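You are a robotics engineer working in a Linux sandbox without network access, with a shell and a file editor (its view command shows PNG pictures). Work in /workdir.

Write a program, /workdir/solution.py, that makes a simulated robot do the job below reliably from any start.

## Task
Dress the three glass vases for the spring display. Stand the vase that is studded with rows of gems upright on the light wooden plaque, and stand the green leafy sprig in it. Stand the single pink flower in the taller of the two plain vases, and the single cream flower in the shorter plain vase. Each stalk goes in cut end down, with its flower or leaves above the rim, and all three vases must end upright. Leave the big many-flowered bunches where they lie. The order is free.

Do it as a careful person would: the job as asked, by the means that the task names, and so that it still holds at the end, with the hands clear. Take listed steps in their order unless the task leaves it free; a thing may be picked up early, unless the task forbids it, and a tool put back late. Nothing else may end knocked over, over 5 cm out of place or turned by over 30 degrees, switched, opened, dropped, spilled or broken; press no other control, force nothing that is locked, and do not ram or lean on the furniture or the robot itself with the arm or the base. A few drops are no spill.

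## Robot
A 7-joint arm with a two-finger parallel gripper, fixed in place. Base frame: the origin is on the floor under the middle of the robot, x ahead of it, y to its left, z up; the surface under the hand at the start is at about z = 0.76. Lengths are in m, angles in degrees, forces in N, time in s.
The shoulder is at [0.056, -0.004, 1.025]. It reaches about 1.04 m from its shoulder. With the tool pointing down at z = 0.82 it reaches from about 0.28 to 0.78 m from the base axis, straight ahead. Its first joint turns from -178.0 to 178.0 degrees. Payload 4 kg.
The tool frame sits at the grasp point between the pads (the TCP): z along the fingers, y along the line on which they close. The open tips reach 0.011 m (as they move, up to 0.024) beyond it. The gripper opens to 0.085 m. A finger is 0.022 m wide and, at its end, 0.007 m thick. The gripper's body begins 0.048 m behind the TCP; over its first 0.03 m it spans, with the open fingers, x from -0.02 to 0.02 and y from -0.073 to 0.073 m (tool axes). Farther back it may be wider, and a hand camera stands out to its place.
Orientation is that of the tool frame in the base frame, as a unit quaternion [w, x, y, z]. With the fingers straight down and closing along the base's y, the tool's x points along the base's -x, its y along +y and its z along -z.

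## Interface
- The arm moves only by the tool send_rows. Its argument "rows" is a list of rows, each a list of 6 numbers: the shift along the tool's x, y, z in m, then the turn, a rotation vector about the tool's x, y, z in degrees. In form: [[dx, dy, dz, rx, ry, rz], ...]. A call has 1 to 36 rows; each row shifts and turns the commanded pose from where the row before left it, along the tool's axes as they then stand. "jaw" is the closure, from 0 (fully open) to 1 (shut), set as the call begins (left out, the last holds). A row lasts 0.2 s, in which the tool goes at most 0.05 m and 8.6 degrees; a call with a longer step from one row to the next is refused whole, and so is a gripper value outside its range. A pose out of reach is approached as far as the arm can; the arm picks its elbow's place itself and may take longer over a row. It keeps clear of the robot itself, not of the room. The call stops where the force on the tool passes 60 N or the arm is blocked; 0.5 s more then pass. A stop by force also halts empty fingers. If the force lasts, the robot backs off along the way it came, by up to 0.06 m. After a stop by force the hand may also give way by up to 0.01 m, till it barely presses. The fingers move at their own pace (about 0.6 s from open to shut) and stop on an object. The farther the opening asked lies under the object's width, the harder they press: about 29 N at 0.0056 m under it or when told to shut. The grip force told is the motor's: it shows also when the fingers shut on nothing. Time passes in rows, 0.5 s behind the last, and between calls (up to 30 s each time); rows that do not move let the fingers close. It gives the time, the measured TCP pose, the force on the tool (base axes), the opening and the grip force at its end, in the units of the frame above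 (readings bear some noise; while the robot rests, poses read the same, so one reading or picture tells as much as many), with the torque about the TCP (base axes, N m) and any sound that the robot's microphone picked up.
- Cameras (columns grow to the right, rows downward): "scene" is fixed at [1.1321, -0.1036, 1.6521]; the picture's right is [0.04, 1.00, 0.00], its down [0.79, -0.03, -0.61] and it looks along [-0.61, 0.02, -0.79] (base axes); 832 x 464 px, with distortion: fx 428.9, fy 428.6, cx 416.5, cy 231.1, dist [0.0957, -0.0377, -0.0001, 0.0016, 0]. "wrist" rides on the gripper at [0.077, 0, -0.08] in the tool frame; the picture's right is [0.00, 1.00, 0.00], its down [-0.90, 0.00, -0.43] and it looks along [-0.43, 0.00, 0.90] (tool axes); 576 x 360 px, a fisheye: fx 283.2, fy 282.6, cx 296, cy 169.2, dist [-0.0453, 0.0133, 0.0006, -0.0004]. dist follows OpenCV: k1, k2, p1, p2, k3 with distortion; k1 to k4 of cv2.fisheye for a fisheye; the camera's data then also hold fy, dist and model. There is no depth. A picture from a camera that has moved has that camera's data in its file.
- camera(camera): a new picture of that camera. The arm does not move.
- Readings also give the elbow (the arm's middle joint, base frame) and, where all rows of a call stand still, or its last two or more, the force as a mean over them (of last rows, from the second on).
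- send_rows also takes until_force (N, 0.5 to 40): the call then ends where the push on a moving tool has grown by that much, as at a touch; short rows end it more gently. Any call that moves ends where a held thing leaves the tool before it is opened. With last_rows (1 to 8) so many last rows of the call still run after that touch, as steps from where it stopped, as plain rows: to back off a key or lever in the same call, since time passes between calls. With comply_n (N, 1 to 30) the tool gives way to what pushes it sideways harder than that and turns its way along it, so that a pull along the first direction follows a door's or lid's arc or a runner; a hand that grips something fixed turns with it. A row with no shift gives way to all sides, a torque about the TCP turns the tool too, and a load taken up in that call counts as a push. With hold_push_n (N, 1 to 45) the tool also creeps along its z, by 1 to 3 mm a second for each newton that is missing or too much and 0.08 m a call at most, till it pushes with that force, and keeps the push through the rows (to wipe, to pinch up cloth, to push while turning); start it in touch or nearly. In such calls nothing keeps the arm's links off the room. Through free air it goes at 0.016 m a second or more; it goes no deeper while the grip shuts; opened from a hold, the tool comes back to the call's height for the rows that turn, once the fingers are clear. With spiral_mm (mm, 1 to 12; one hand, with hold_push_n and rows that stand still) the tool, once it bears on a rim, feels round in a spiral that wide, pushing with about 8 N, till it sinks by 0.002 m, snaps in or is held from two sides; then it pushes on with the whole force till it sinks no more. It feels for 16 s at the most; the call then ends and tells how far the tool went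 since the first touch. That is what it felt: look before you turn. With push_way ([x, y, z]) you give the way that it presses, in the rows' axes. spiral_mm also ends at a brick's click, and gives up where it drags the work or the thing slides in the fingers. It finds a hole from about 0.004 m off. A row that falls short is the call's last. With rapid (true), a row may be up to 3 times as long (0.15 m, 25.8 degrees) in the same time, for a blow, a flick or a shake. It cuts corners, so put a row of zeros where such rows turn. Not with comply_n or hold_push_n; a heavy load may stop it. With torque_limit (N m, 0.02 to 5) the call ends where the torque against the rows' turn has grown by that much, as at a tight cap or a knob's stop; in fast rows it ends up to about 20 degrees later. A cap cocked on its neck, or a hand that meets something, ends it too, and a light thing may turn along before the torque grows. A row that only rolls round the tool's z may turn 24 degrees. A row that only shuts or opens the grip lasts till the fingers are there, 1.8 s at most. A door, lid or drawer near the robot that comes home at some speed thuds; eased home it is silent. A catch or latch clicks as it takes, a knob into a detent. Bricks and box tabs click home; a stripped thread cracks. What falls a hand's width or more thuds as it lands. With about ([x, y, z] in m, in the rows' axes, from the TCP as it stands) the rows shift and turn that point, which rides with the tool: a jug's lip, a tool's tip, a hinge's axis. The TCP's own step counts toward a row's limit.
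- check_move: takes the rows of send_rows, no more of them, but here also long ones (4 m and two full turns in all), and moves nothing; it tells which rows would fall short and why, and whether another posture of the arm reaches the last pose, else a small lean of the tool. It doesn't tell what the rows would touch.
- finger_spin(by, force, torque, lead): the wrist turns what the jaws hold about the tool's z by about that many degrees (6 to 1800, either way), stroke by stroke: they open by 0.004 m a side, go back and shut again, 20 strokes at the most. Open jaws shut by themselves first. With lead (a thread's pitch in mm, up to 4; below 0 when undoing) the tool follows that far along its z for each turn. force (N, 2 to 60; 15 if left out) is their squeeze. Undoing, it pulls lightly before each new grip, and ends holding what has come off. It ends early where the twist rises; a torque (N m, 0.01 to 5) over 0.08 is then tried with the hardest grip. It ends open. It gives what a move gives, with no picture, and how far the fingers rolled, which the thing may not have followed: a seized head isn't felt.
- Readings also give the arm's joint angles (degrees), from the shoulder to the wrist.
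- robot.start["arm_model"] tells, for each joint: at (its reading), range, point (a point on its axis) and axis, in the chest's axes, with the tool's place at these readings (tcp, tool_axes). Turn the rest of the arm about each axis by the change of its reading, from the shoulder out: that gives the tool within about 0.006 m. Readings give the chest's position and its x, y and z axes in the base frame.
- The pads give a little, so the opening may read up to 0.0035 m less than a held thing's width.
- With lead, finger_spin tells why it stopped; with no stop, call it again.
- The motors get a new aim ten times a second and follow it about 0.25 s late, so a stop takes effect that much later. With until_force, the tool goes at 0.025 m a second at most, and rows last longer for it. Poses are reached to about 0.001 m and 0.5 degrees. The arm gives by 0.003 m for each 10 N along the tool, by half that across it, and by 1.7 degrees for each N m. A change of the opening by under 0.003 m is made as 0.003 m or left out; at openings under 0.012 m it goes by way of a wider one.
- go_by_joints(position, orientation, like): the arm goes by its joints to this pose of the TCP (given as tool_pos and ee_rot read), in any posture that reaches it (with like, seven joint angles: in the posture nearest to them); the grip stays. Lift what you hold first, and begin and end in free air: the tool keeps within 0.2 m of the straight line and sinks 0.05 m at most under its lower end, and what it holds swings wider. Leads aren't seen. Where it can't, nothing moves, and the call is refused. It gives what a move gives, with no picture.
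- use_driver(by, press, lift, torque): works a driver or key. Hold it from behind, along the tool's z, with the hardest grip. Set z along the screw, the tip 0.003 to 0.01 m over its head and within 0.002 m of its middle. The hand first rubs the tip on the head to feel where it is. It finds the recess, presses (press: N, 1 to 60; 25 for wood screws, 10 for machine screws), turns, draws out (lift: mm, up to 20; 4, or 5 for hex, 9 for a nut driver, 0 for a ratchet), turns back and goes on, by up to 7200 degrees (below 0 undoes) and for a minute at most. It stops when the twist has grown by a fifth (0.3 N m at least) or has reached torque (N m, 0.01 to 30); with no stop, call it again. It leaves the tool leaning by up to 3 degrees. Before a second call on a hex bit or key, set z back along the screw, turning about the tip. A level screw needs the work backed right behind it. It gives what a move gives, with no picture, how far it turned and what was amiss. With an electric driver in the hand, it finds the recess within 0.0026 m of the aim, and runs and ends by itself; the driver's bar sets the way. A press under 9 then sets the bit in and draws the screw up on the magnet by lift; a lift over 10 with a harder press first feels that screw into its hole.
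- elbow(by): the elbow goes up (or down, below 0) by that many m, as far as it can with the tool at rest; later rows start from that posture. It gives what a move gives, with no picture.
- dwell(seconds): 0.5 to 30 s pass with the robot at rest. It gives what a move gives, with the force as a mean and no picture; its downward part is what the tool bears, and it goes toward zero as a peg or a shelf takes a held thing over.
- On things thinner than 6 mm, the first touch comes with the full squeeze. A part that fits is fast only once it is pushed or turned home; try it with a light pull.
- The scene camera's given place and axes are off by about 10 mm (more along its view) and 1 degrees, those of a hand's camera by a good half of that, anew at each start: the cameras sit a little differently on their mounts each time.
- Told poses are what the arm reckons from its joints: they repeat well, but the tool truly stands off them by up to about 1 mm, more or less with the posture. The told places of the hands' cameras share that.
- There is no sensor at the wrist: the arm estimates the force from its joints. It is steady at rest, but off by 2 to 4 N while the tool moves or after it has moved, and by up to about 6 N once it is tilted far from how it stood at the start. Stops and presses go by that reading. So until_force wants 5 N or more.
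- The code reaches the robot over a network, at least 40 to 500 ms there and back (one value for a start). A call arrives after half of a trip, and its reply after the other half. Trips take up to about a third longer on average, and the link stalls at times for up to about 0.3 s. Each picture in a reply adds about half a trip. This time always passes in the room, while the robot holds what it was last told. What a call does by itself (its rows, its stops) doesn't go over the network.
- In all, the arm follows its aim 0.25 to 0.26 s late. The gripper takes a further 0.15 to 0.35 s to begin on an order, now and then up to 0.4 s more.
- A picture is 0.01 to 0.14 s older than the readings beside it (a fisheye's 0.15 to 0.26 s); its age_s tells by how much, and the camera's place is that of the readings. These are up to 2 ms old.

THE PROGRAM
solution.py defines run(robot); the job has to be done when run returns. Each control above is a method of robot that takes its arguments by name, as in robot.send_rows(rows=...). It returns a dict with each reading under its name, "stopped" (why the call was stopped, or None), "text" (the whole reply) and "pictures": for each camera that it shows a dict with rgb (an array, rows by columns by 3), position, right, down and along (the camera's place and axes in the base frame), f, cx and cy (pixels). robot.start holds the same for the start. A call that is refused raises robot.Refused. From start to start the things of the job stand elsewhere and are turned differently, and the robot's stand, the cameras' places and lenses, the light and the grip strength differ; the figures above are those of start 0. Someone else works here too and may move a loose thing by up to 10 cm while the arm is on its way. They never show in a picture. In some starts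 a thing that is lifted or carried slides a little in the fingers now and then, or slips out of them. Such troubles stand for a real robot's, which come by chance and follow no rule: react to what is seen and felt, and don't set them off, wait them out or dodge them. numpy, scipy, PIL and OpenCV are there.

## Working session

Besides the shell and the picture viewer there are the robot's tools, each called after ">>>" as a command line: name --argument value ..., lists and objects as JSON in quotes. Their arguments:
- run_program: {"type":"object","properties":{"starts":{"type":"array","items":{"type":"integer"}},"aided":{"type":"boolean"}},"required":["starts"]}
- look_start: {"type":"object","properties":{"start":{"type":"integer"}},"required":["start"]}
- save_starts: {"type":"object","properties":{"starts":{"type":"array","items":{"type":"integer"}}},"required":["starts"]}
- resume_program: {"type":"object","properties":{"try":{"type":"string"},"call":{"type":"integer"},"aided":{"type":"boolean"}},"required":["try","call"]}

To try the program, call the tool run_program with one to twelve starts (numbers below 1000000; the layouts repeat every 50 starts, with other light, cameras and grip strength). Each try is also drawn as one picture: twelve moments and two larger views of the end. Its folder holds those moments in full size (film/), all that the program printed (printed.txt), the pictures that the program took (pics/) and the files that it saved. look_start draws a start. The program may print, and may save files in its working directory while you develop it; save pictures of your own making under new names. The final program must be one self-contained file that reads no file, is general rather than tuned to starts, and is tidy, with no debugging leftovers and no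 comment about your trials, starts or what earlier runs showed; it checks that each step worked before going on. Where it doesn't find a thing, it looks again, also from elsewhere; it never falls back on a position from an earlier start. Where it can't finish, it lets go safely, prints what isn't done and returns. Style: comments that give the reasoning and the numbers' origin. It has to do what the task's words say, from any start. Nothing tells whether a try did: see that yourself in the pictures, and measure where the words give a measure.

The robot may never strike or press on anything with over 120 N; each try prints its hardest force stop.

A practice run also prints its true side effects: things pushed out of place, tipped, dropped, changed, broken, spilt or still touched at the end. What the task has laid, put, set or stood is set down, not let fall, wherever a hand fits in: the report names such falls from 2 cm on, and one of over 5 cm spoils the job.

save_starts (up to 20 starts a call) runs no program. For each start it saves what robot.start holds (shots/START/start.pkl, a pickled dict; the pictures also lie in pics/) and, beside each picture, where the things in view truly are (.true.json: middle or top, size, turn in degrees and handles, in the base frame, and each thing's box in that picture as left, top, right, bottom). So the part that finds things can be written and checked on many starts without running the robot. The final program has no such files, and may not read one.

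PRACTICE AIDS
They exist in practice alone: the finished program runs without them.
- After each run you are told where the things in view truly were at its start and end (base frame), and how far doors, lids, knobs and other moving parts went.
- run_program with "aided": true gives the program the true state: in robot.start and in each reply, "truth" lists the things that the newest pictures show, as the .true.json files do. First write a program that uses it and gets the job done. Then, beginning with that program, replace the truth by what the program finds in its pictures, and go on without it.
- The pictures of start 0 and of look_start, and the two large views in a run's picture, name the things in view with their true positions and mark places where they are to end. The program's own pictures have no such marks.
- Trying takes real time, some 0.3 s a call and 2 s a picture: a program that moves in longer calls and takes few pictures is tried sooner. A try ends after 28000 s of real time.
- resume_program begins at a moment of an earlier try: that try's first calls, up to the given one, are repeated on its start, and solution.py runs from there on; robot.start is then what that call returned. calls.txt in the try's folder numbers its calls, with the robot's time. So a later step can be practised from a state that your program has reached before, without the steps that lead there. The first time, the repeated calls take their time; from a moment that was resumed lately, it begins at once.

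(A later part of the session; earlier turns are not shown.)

>>> run_program --starts '[40,41,42,43,44,45,46,47,48,49]' --aided false

```text
start 40: the program ran to its end; ended at 557 s after 288 calls; force stops 0; side effects: none; picture: runs/019_start40/film.png
truly, at the start (base frame, m): jewelled vase middle [0.339, 0.006, 0.852], turned -91.0 degrees; wooden plaque middle [0.362, -0.234, 0.767], turned -114.0 degrees; magnolia stem middle [0.483, 0.193, 0.781], turned 88.0 degrees; short vase top [0.874, -0.17, 0.777], turned -179.0 degrees; magnolia stem middle [0.505, -0.453, 0.787], turned -163.0 degrees; tall vase top [0.669, -0.127, 0.777], turned -95.0 degrees; green sprig middle [0.3, -0.52, 0.781], turned -90.0 degrees; gem vase top [0.337, 0.004, 0.776], turned -91.0 degrees; polishing cloth middle [0.628, 0.333, 0.761], its own corners [[0.521, 0.43, 0.761], [0.529, 0.232, 0.761], [0.728, 0.24, 0.761], [0.72, 0.437, 0.761]], 100% lying open; gem dish middle [0.805, 0.35, 0.772], turned -90.0 degrees
truly, at the end (base frame, m): jewelled vase middle [0.366, -0.232, 0.866], turned -90.0 degrees; wooden plaque middle [0.362, -0.234, 0.767], turned -114.0 degrees; magnolia stem middle [0.888, -0.195, 0.928], turned -6.0 degrees; short vase top [0.874, -0.17, 0.777], turned -179.0 degrees; magnolia stem middle [0.676, -0.14, 0.934], turned 106.0 degrees; green sprig middle [0.369, -0.192, 0.944], turned -136.0 degrees
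truly, parts that move: tripod leg turns from 0 (shut) to 62 (open) degrees: -0 at the start, -0 to -0 on the way, -0 at the end; tripod leg turns from 0 (shut) to 62 (open) degrees: -0 at the start, -0 to -0 on the way, -0 at the end; tripod leg turns from 0 (shut) to 62 (open) degrees: -0 at the start, -0 to -0 on the way, -0 at the end; loaded glue stick slides from 0 (shut) to 95 (open) mm: 0 at the start, 0 to 0 on the way, 0 at the end; tripod leg turns from 0 (shut) to 62 (open) degrees: -0 at the start, -0 to -0 on the way, -0 at the end; glue gun trigger turns from 0 (shut) to 20 (open) degrees: -0 at the start, -0 to -0 on the way, -0 at the end; wire stand turns from 0 (shut) to 100 (open) degrees: -0 at the start, -0 to -0 on the way, -0 at the end
Setback: the sprig slipped out of the fingers.
Done: all three vases are dressed.

start 41: the program ran to its end; ended at 580 s after 289 calls; force stops 0; side effects: none; picture: runs/019_start41/film.png
truly, at the start (base frame, m): jewelled vase middle [0.444, -0.079, 0.852], turned -2.0 degrees; wooden plaque middle [0.288, -0.306, 0.767], turned 10.0 degrees; magnolia stem middle [0.433, 0.143, 0.781], turned 88.0 degrees; short vase top [0.921, -0.131, 0.777], turned -40.0 degrees; magnolia stem middle [0.455, -0.503, 0.787], turned -163.0 degrees; tall vase top [0.743, -0.305, 0.777], turned 12.0 degrees; green sprig middle [0.25, -0.57, 0.781], turned -90.0 degrees; table tripod middle [0.564, -0.316, 0.827], turned 8.0 degrees; tripod leg middle [0.521, -0.259, 0.786], turned to -0.0 degrees (shut 0.0, open 62.0); tripod leg middle [0.636, -0.306, 0.786], turned to -0.0 degrees (shut 0.0, open 62.0); tripod leg middle [0.537, -0.382, 0.786], turned to -0.0 degrees (shut 0.0, open 62.0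); tall vase middle [0.743, -0.305, 0.873], turned 12.0 degrees; poster board middle [0.836, -0.203, 0.76], turned -90.0 degrees
truly, at the end (base frame, m): jewelled vase middle [0.289, -0.302, 0.866], turned -4.0 degrees; wooden plaque middle [0.288, -0.306, 0.767], turned 10.0 degrees; magnolia stem middle [0.949, -0.137, 0.928], turned 32.0 degrees; short vase top [0.921, -0.131, 0.777], turned -40.0 degrees; magnolia stem middle [0.757, -0.3, 0.934], turned 178.0 degrees; tall vase top [0.743, -0.305, 0.777], turned 12.0 degrees; green sprig middle [0.309, -0.27, 0.946], turned -159.0 degrees
truly, parts that move: tripod leg turns from 0 (shut) to 62 (open) degrees: -0 at the start, -0 to -0 on the way, -0 at the end; tripod leg turns from 0 (shut) to 62 (open) degrees: -0 at the start, -0 to -0 on the way, -0 at the end; tripod leg turns from 0 (shut) to 62 (open) degrees: -0 at the start, -0 to -0 on the way, -0 at the end; tripod leg turns from 0 (shut) to 62 (open) degrees: -0 at the start, -0 to -0 on the way, -0 at the end; loaded glue stick slides from 0 (shut) to 95 (open) mm: 0 at the start, 0 to 0 on the way, 0 at the end; glue gun trigger turns from 0 (shut) to 20 (open) degrees: -0 at the start, -0 to -0 on the way, -0 at the end; wire stand turns from 0 (shut) to 100 (open) degrees: -0 at the start, -0 to -0 on the way, -0 at the end; outlet switch turns from -12 (shut) to 12 (open) degrees: 12 at the start, 12 to 12 on the way, 12 at the end
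Setback: the sprig is no longer where it was.
Done: all three vases are dressed.

start 42: the program ran to its end; ended at 783 s after 364 calls; force stops 0; side effects: none; picture: runs/019_start42/film.png
truly, at the start (base frame, m): jewelled vase middle [0.414, -0.053, 0.852], turned 16.0 degrees; wooden plaque middle [0.363, -0.247, 0.767], turned 161.0 degrees; magnolia stem middle [0.433, 0.143, 0.781], turned 88.0 degrees; short vase top [0.726, -0.185, 0.777], turned 128.0 degrees; magnolia stem middle [0.455, -0.503, 0.787], turned -163.0 degrees; tall vase top [0.907, -0.151, 0.777], turned -39.0 degrees; green sprig middle [0.25, -0.57, 0.781], turned -90.0 degrees; gem vase top [0.416, -0.054, 0.776], turned 16.0 degrees; tripod leg middle [0.521, -0.259, 0.786], turned to -0.0 degrees (shut 0.0, open 62.0); medium vase middle [0.726, -0.185, 0.856], turned 128.0 degrees; table tripod middle [0.564, -0.316, 0.827], turned 8.0 degrees; tripod leg middle [0.636, -0.306, 0.786], turned to -0.0 degrees (shut 0.0, open 62.0); polishing cloth middle [0.578, 0.283, 0.761], its own corners [[0.471, 0.38, 0.761], [0.479, 0.182, 0.761], [0.678, 0.19, 0.761], [0.67, 0.387, 0.761]], 100% lying open
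truly, at the end (base frame, m): jewelled vase middle [0.366, -0.245, 0.866], turned 16.0 degrees; wooden plaque middle [0.363, -0.247, 0.767], turned 161.0 degrees; magnolia stem middle [0.743, -0.208, 0.929], turned -9.0 degrees; magnolia stem middle [0.922, -0.153, 0.934], turned 163.0 degrees; tall vase top [0.907, -0.151, 0.777], turned -39.0 degrees; green sprig middle [0.39, -0.205, 0.943], turned -156.0 degrees; tripod leg middle [0.521, -0.259, 0.786], turned to -0.0 degrees (shut 0.0, open 62.0); table tripod middle [0.564, -0.316, 0.827], turned 8.0 degrees; tripod leg middle [0.537, -0.382, 0.786], turned to -0.0 degrees (shut 0.0, open 62.0)
truly, parts that move: tripod leg turns from 0 (shut) to 62 (open) degrees: -0 at the start, -0 to -0 on the way, -0 at the end; tripod leg turns from 0 (shut) to 62 (open) degrees: -0 at the start, -0 to -0 on the way, -0 at the end; tripod leg turns from 0 (shut) to 62 (open) degrees: -0 at the start, -0 to -0 on the way, -0 at the end; tripod leg turns from 0 (shut) to 62 (open) degrees: -0 at the start, -0 to -0 on the way, -0 at the end; loaded glue stick slides from 0 (shut) to 95 (open) mm: 0 at the start, 0 to 0 on the way, 0 at the end; glue gun trigger turns from 0 (shut) to 20 (open) degrees: -0 at the start, -0 to -0 on the way, -0 at the end; wire stand turns from 0 (shut) to 100 (open) degrees: -0 at the start, -0 to -0 on the way, -0 at the end; outlet switch turns from -12 (shut) to 12 (open) degrees: 12 at the start, 12 to 12 on the way, 12 at the end
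Setback: the sprig is no longer where it was.
Setback: the sprig slipped out of the fingers.
Setback: the sprig slipped out of the fingers.
Done: all three vases are dressed.

start 43: the program ran to its end; ended at 473 s after 249 calls; force stops 0; side effects: none; picture: runs/019_start43/film.png
truly, at the start (base frame, m): jewelled vase middle [0.422, -0.073, 0.852], turned -40.0 degrees; wooden plaque middle [0.345, -0.294, 0.767], turned 101.0 degrees; magnolia stem middle [0.433, 0.143, 0.781], turned 88.0 degrees; short vase top [0.827, -0.125, 0.777], turned 5.0 degrees; magnolia stem middle [0.455, -0.503, 0.787], turned -163.0 degrees; green sprig middle [0.25, -0.57, 0.781], turned -90.0 degrees; gem vase top [0.422, -0.076, 0.776], turned -40.0 degrees; tripod leg middle [0.521, -0.259, 0.786], turned to -0.0 degrees (shut 0.0, open 62.0); table tripod middle [0.564, -0.316, 0.827], turned 8.0 degrees; tripod leg middle [0.636, -0.306, 0.786], turned to -0.0 degrees (shut 0.0, open 62.0); medium vase middle [0.827, -0.125, 0.856], turned 5.0 degrees; tripod leg middle [0.537, -0.382, 0.786], turned to -0.0 degrees (shut 0.0, open 62.0); tall vase middle [0.808, -0.316, 0.873], turned -151.0 degrees; poster board middle [0.836, -0.203, 0.76], turned -90.0 degrees; polishing cloth middle [0.578, 0.283, 0.761], its own corners [[0.471, 0.38, 0.761], [0.479, 0.183, 0.761], [0.678, 0.19, 0.761], [0.67, 0.387, 0.761]], 100% lying open; drip dish middle [0.905, 0.03, 0.771], turned -94.0 degrees
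truly, at the end (base frame, m): jewelled vase middle [0.346, -0.292, 0.866], turned -38.0 degrees; wooden plaque middle [0.345, -0.294, 0.767], turned 101.0 degrees; magnolia stem middle [0.85, -0.142, 0.929], turned 25.0 degrees; magnolia stem middle [0.823, -0.317, 0.934], turned 162.0 degrees; tall vase top [0.808, -0.316, 0.777], turned -151.0 degrees; green sprig middle [0.368, -0.255, 0.943], turned -156.0 degrees
truly, parts that move: tripod leg turns from 0 (shut) to 62 (open) degrees: -0 at the start, -0 to -0 on the way, -0 at the end; tripod leg turns from 0 (shut) to 62 (open) degrees: -0 at the start, -0 to -0 on the way, -0 at the end; tripod leg turns from 0 (shut) to 62 (open) degrees: -0 at the start, -0 to -0 on the way, -0 at the end; tripod leg turns from 0 (shut) to 62 (open) degrees: -0 at the start, -0 to -0 on the way, -0 at the end; loaded glue stick slides from 0 (shut) to 95 (open) mm: 0 at the start, 0 to 0 on the way, 0 at the end; wire stand turns from 0 (shut) to 100 (open) degrees: -0 at the start, -0 to -0 on the way, -0 at the end; outlet switch turns from -12 (shut) to 12 (open) degrees: 12 at the start, 12 to 12 on the way, 12 at the end; glue gun trigger turns from 0 (shut) to 20 (open) degrees: -0 at the start, -0 to -0 on the way, -0 at the end
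Done: all three vases are dressed.

start 44: the program ran to its end; ended at 535 s after 295 calls; force stops 0; side effects: none; picture: runs/019_start44/film.png
truly, at the start (base frame, m): jewelled vase middle [0.337, -0.104, 0.852], turned 32.0 degrees; wooden plaque middle [0.434, -0.267, 0.767], turned 89.0 degrees; magnolia stem middle [0.483, 0.193, 0.781], turned 88.0 degrees; short vase top [0.778, 0.089, 0.777], turned -27.0 degrees; magnolia stem middle [0.505, -0.453, 0.787], turned -163.0 degrees; green sprig middle [0.3, -0.52, 0.781], turned -90.0 degrees; gem vase top [0.34, -0.105, 0.776], turned 32.0 degrees; polishing cloth middle [0.628, 0.333, 0.761], its own corners [[0.521, 0.43, 0.761], [0.529, 0.232, 0.761], [0.728, 0.24, 0.761], [0.72, 0.437, 0.761]], 100% lying open; tall vase middle [0.684, -0.067, 0.873], turned -76.0 degrees; medium vase middle [0.778, 0.089, 0.856], turned -27.0 degrees
truly, at the end (base frame, m): jewelled vase middle [0.431, -0.265, 0.866], turned 30.0 degrees; wooden plaque middle [0.434, -0.267, 0.767], turned 89.0 degrees; magnolia stem middle [0.805, 0.081, 0.929], turned 39.0 degrees; short vase top [0.778, 0.089, 0.777], turned -27.0 degrees; magnolia stem middle [0.692, -0.079, 0.934], turned 119.0 degrees; tall vase top [0.684, -0.067, 0.777], turned -76.0 degrees; green sprig middle [0.464, -0.228, 0.941], turned -158.0 degrees; tripod leg middle [0.587, -0.332, 0.786], turned to -0.0 degrees (shut 0.0, open 62.0); table tripod middle [0.614, -0.266, 0.827], turned 8.0 degrees; tripod leg middle [0.571, -0.209, 0.786], turned to -0.0 degrees (shut 0.0, open 62.0)
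truly, parts that move: tripod leg turns from 0 (shut) to 62 (open) degrees: -0 at the start, -0 to -0 on the way, -0 at the end; tripod leg turns from 0 (shut) to 62 (open) degrees: -0 at the start, -0 to -0 on the way, -0 at the end; tripod leg turns from 0 (shut) to 62 (open) degrees: -0 at the start, -0 to -0 on the way, -0 at the end; loaded glue stick slides from 0 (shut) to 95 (open) mm: 0 at the start, 0 to 0 on the way, 0 at the end; tripod leg turns from 0 (shut) to 62 (open) degrees: -0 at the start, -0 to -0 on the way, -0 at the end; outlet switch turns from -12 (shut) to 12 (open) degrees: 12 at the start, 12 to 12 on the way, 12 at the end
Setback: the sprig slipped out of the fingers.
Done: all three vases are dressed.

start 45: the program ran to its end; ended at 566 s after 267 calls; force stops 0; side effects: none; picture: runs/019_start45/film.png
truly, at the start (base frame, m): jewelled vase middle [0.366, 0.089, 0.852], turned 54.0 degrees; wooden plaque middle [0.458, -0.114, 0.767], turned -81.0 degrees; magnolia stem middle [0.483, 0.293, 0.781], turned 88.0 degrees; magnolia stem middle [0.505, -0.353, 0.787], turned -163.0 degrees; tall vase top [0.754, -0.102, 0.777], turned -13.0 degrees; green sprig middle [0.3, -0.42, 0.781], turned -90.0 degrees; medium vase middle [0.764, 0.17, 0.856], turned -157.0 degrees; polishing cloth middle [0.628, 0.433, 0.761], its own corners [[0.521, 0.53, 0.761], [0.529, 0.332, 0.761], [0.728, 0.34, 0.761], [0.72, 0.537, 0.761]], 100% lying open; tripod leg middle [0.571, -0.109, 0.786], turned to -0.0 degrees (shut 0.0, open 62.0)
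truly, at the end (base frame, m): jewelled vase middle [0.454, -0.116, 0.866], turned 56.0 degrees; wooden plaque middle [0.458, -0.114, 0.767], turned -81.0 degrees; magnolia stem middle [0.781, 0.148, 0.929], turned 5.0 degrees; short vase top [0.764, 0.17, 0.777], turned -157.0 degrees; magnolia stem middle [0.767, -0.11, 0.934], turned 152.0 degrees; green sprig middle [0.447, -0.07, 0.943], turned -116.0 degrees; table tripod middle [0.614, -0.166, 0.827], turned 8.0 degrees; tripod leg middle [0.587, -0.232, 0.786], turned to -0.0 degrees (shut 0.0, open 62.0); tripod leg middle [0.571, -0.109, 0.786], turned to -0.0 degrees (shut 0.0, open 62.0)
truly, parts that move: tripod leg turns from 0 (shut) to 62 (open) degrees: -0 at the start, -0 to -0 on the way, -0 at the end; tripod leg turns from 0 (shut) to 62 (open) degrees: -0 at the start, -0 to -0 on the way, -0 at the end; tripod leg turns from 0 (shut) to 62 (open) degrees: -0 at the start, -0 to -0 on the way, -0 at the end; tripod leg turns from 0 (shut) to 62 (open) degrees: -0 at the start, -0 to -0 on the way, -0 at the end; loaded glue stick slides from 0 (shut) to 95 (open) mm: 0 at the start, 0 to 0 on the way, 0 at the end; wire stand turns from 0 (shut) to 100 (open) degrees: -0 at the start, -0 to -0 on the way, -0 at the end
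Done: all three vases are dressed.

start 46: the program ran to its end; ended at 531 s after 255 calls; force stops 0; side effects: none; picture: runs/019_start46/film.png
truly, at the start (base frame, m): jewelled vase middle [0.354, 0.369, 0.852], turned -177.0 degrees; wooden plaque middle [0.482, 0.256, 0.767], turned 153.0 degrees; magnolia stem middle [0.169, 0.584, 0.781], turned 133.0 degrees; short vase top [0.441, 0.733, 0.777], turned -149.0 degrees; magnolia stem middle [0.642, 0.143, 0.787], turned -118.0 degrees; tall vase top [0.742, 0.548, 0.777], turned -44.0 degrees; green sprig middle [0.744, -0.141, 0.781], turned 158.0 degrees; gem vase top [0.352, 0.371, 0.776], turned -177.0 degrees; table tripod middle [0.587, 0.353, 0.827], turned 53.0 degrees; tripod leg middle [0.516, 0.362, 0.786], turned to -0.0 degrees (shut 0.0, open 62.0); tripod leg middle [0.614, 0.287, 0.786], turned to -0.0 degrees (shut 0.0, open 62.0); tripod leg middle [0.631, 0.41, 0.786], turned to -0.0 degrees (shut 0.0, open 62.0)
truly, at the end (base frame, m): jewelled vase middle [0.483, 0.255, 0.866], turned -174.0 degrees; wooden plaque middle [0.482, 0.256, 0.767], turned 153.0 degrees; magnolia stem middle [0.447, 0.76, 0.929], turned 126.0 degrees; magnolia stem middle [0.749, 0.561, 0.934], turned -134.0 degrees; tall vase top [0.742, 0.548, 0.777], turned -44.0 degrees; green sprig middle [0.464, 0.303, 0.94], turned -86.0 degrees; gem vase top [0.481, 0.257, 0.79], turned -174.0 degrees; tripod leg middle [0.614, 0.287, 0.786], turned to -0.0 degrees (shut 0.0, open 62.0); table tripod middle [0.587, 0.353, 0.827], turned 53.0 degrees; tripod leg middle [0.516, 0.362, 0.786], turned to -0.0 degrees (shut 0.0, open 62.0)
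truly, parts that move: tripod leg turns from 0 (shut) to 62 (open) degrees: -0 at the start, -0 to -0 on the way, -0 at the end; tripod leg turns from 0 (shut) to 62 (open) degrees: -0 at the start, -0 to -0 on the way, -0 at the end; tripod leg turns from 0 (shut) to 62 (open) degrees: -0 at the start, -0 to -0 on the way, -0 at the end; tripod leg turns from 0 (shut) to 62 (open) degrees: -0 at the start, -0 to -0 on the way, -0 at the end; wire stand turns from 0 (shut) to 100 (open) degrees: -0 at the start, -0 to -0 on the way, -0 at the end; glass cleaner trigger turns from 0 (shut) to 20 (open) degrees: -0 at the start, -0 to -0 on the way, -0 at the end; loaded glue stick slides from 0 (shut) to 95 (open) mm: 0 at the start, 0 to 0 on the way, 0 at the end
Done: all three vases are dressed.

start 47: the program ran to its end; ended at 644 s after 325 calls; force stops 0; side effects: none; picture: runs/019_start47/film.png
truly, at the start (base frame, m): jewelled vase middle [0.282, 0.294, 0.852], turned -82.0 degrees; wooden plaque middle [0.399, 0.166, 0.767], turned 3.0 degrees; magnolia stem middle [0.24, 0.513, 0.781], turned 133.0 degrees; short vase top [0.473, 0.686, 0.777], turned -97.0 degrees; magnolia stem middle [0.713, 0.073, 0.787], turned -118.0 degrees; tall vase top [0.583, 0.435, 0.777], turned -40.0 degrees; green sprig middle [0.615, -0.12, 0.781], turned -45.0 degrees; gem vase top [0.281, 0.292, 0.776], turned -82.0 degrees; tall vase middle [0.583, 0.435, 0.873], turned -40.0 degrees; tripod leg middle [0.586, 0.292, 0.786], turned to -0.0 degrees (shut 0.0, open 62.0); table tripod middle [0.658, 0.282, 0.827], turned 53.0 degrees; medium vase middle [0.473, 0.686, 0.856], turned -97.0 degrees
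truly, at the end (base frame, m): jewelled vase middle [0.402, 0.168, 0.866], turned -81.0 degrees; wooden plaque middle [0.399, 0.166, 0.767], turned 3.0 degrees; magnolia stem middle [0.481, 0.713, 0.929], turned 127.0 degrees; short vase top [0.473, 0.686, 0.777], turned -97.0 degrees; magnolia stem middle [0.581, 0.45, 0.934], turned -93.0 degrees; tall vase top [0.583, 0.435, 0.777], turned -40.0 degrees; green sprig middle [0.37, 0.191, 0.946], turned -80.0 degrees
truly, parts that move: tripod leg turns from 0 (shut) to 62 (open) degrees: -0 at the start, -0 to -0 on the way, -0 at the end; tripod leg turns from 0 (shut) to 62 (open) degrees: -0 at the start, -0 to -0 on the way, -0 at the end; tripod leg turns from 0 (shut) to 62 (open) degrees: -0 at the start, -0 to -0 on the way, -0 at the end; tripod leg turns from 0 (shut) to 62 (open) degrees: -0 at the start, -0 to -0 on the way, -0 at the end
Setback: the sprig is no longer where it was.
Setback: the sprig slipped out of the fingers.
Done: all three vases are dressed.

start 48: the program ran to its end; ended at 540 s after 266 calls; force stops 0; side effects: none; picture: runs/019_start48/film.png
truly, at the start (base frame, m): jewelled vase middle [0.429, -0.014, 0.852], turned 96.0 degrees; wooden plaque middle [0.335, -0.228, 0.767], turned 141.0 degrees; magnolia stem middle [0.483, 0.193, 0.781], turned 88.0 degrees; magnolia stem middle [0.505, -0.453, 0.787], turned -163.0 degrees; green sprig middle [0.3, -0.52, 0.781], turned -90.0 degrees; gem vase top [0.431, -0.012, 0.776], turned 96.0 degrees; tripod leg middle [0.587, -0.332, 0.786], turned to -0.0 degrees (shut 0.0, open 62.0); table tripod middle [0.614, -0.266, 0.827], turned 8.0 degrees; tripod leg middle [0.571, -0.209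, 0.786], turned to -0.0 degrees (shut 0.0, open 62.0)
truly, at the end (base frame, m): jewelled vase middle [0.336, -0.228, 0.866], turned 99.0 degrees; wooden plaque middle [0.335, -0.228, 0.767], turned 141.0 degrees; magnolia stem middle [0.782, -0.093, 0.929], turned 78.0 degrees; magnolia stem middle [0.676, 0.044, 0.934], turned -134.0 degrees; tall vase top [0.669, 0.031, 0.777], turned -101.0 degrees; green sprig middle [0.374, -0.198, 0.942], turned -174.0 degrees
truly, parts that move: tripod leg turns from 0 (shut) to 62 (open) degrees: -0 at the start, -0 to -0 on the way, -0 at the end; tripod leg turns from 0 (shut) to 62 (open) degrees: -0 at the start, -0 to -0 on the way, -0 at the end; tripod leg turns from 0 (shut) to 62 (open) degrees: -0 at the start, -0 to -0 on the way, -0 at the end; loaded glue stick slides from 0 (shut) to 95 (open) mm: 0 at the start, 0 to 0 on the way, 0 at the end; tripod leg turns from 0 (shut) to 62 (open) degrees: -0 at the start, -0 to -0 on the way, -0 at the end; wire stand turns from 0 (shut) to 100 (open) degrees: -0 at the start, -0 to -0 on the way, -0 at the end; outlet switch turns from -12 (shut) to 12 (open) degrees: 12 at the start, 12 to 12 on the way, 12 at the end
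Done: all three vases are dressed.

start 49: the program ran to its end; ended at 516 s after 286 calls; force stops 0; side effects: none; picture: runs/019_start49/film.png
truly, at the start (base frame, m): jewelled vase middle [0.202, 0.324, 0.852], turned 178.0 degrees; wooden plaque middle [0.324, 0.197, 0.767], turned 6.0 degrees; magnolia stem middle [0.169, 0.584, 0.781], turned 134.0 degrees; short vase top [0.429, 0.678, 0.777], turned -120.0 degrees; magnolia stem middle [0.642, 0.143, 0.787], turned -118.0 degrees; tall vase top [0.623, 0.61, 0.777], turned -147.0 degrees; green sprig middle [0.544, -0.049, 0.781], turned -45.0 degrees; gem vase top [0.2, 0.326, 0.776], turned 178.0 degrees; tripod leg middle [0.614, 0.287, 0.786], turned to -0.0 degrees (shut 0.0, open 62.0); table tripod middle [0.587, 0.353, 0.827], turned 53.0 degrees; tripod leg middle [0.516, 0.362, 0.786], turned to -0.0 degrees (shut 0.0, open 62.0)
truly, at the end (base frame, m): jewelled vase middle [0.324, 0.194, 0.866], turned 177.0 degrees; wooden plaque middle [0.324, 0.197, 0.767], turned 6.0 degrees; magnolia stem middle [0.453, 0.692, 0.929], turned 79.0 degrees; short vase top [0.429, 0.678, 0.777], turned -120.0 degrees; magnolia stem middle [0.629, 0.623, 0.934], turned -116.0 degrees; tall vase top [0.623, 0.61, 0.777], turned -147.0 degrees; green sprig middle [0.285, 0.221, 0.942], turned -66.0 degrees
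truly, parts that move: tripod leg turns from 0 (shut) to 62 (open) degrees: -0 at the start, -0 to -0 on the way, -0 at the end; tripod leg turns from 0 (shut) to 62 (open) degrees: -0 at the start, -0 to -0 on the way, -0 at the end; tripod leg turns from 0 (shut) to 62 (open) degrees: -0 at the start, -0 to -0 on the way, -0 at the end; tripod leg turns from 0 (shut) to 62 (open) degrees: -0 at the start, -0 to -0 on the way, -0 at the end; loaded glue stick slides from 0 (shut) to 95 (open) mm: 0 at the start, 0 to 0 on the way, 0 at the end; glue gun trigger turns from 0 (shut) to 20 (open) degrees: -0 at the start, -0 to -0 on the way, -0 at the end; wire stand turns from 0 (shut) to 100 (open) degrees: -0 at the start, -0 to -0 on the way, -0 at the end
Setback: the sprig is no longer where it was.
Done: all three vases are dressed.
```

```bash
cd /workdir && ls runs/019_start40 runs/019_start40/film; python3 -c "
from PIL import Image
import glob
for f in sorted(glob.glob('runs/019_start40/film/*'))+['runs/019_start40/film.png']:
    print(f, Image.open(f).size)
"; head -5 runs/019_start40/calls.txt; cat runs/019_start42/printed.txt
```

```text
runs/019_start40:
calls.txt
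film
film.png
pics
printed.txt
solution.py

runs/019_start40/film:
00_0s.png
01_49s.png
02_94s.png
03_147s.png
04_183s.png
05_239s.png
06_289s.png
07_375s.png
08_426s.png
09_462s.png
10_507s.png
11_557s.png
runs/019_start40/film/00_0s.png (640, 400)
runs/019_start40/film/01_49s.png (640, 400)
runs/019_start40/film/02_94s.png (640, 400)
runs/019_start40/film/03_147s.png (640, 400)
runs/019_start40/film/04_183s.png (640, 400)
runs/019_start40/film/05_239s.png (640, 400)
runs/019_start40/film/06_289s.png (640, 400)
runs/019_start40/film/07_375s.png (640, 400)
runs/019_start40/film/08_426s.png (640, 400)
runs/019_start40/film/09_462s.png (640, 400)
runs/019_start40/film/10_507s.png (640, 400)
runs/019_start40/film/11_557s.png (640, 400)
runs/019_start40/film.png (1280, 1000)
1 1.8 s send_rows
2 2.0 s camera
3 5.7 s go_by_joints
4 9.2 s go_by_joints
5 12.8 s go_by_joints
Setback: the sprig is no longer where it was.
Setback: the sprig slipped out of the fingers.
Setback: the sprig slipped out of the fingers.
Done: all three vases are dressed.
```

View /workdir/runs/019_start42/film.png

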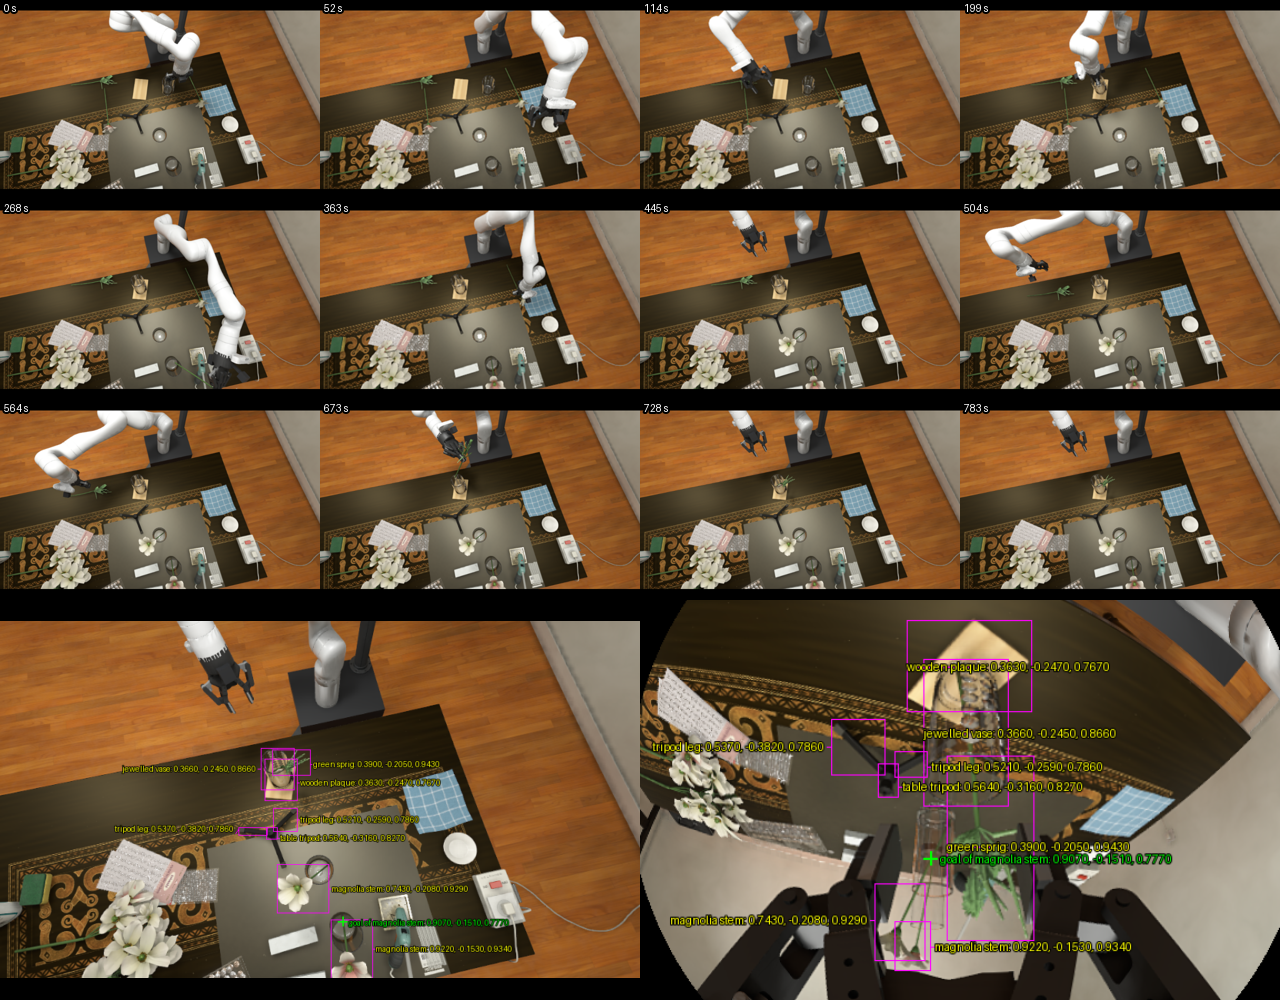

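```bash
cd /workdir && python3 -c "
from PIL import Image, ImageDraw
import glob
for name, ss in (('a', range(40,46)), ('b', range(46,50))):
    ss=list(ss)
    M=Image.new('RGB',(1280,400*((len(ss)+1)//2)))
    for k,s in enumerate(ss):
        im=Image.open(sorted(glob.glob(f'runs/019_start{s}/film/*'))[-1]).convert('RGB')
        ImageDraw.Draw(im).text((5,5),str(s),fill=(255,255,0))
        M.paste(im,(640*(k%2),400*(k//2)))
    M.save(f'v/final_ends_{name}.png')
"; ls runs/019_start40/pics | head -5; ls runs/019_start40/pics | wc -l; cmp solution.py runs/019_start40/solution.py && echo same
```

```text
000_scene.json
000_scene.png
000_wrist.json
000_wrist.png
002_scene.json
188
same
```

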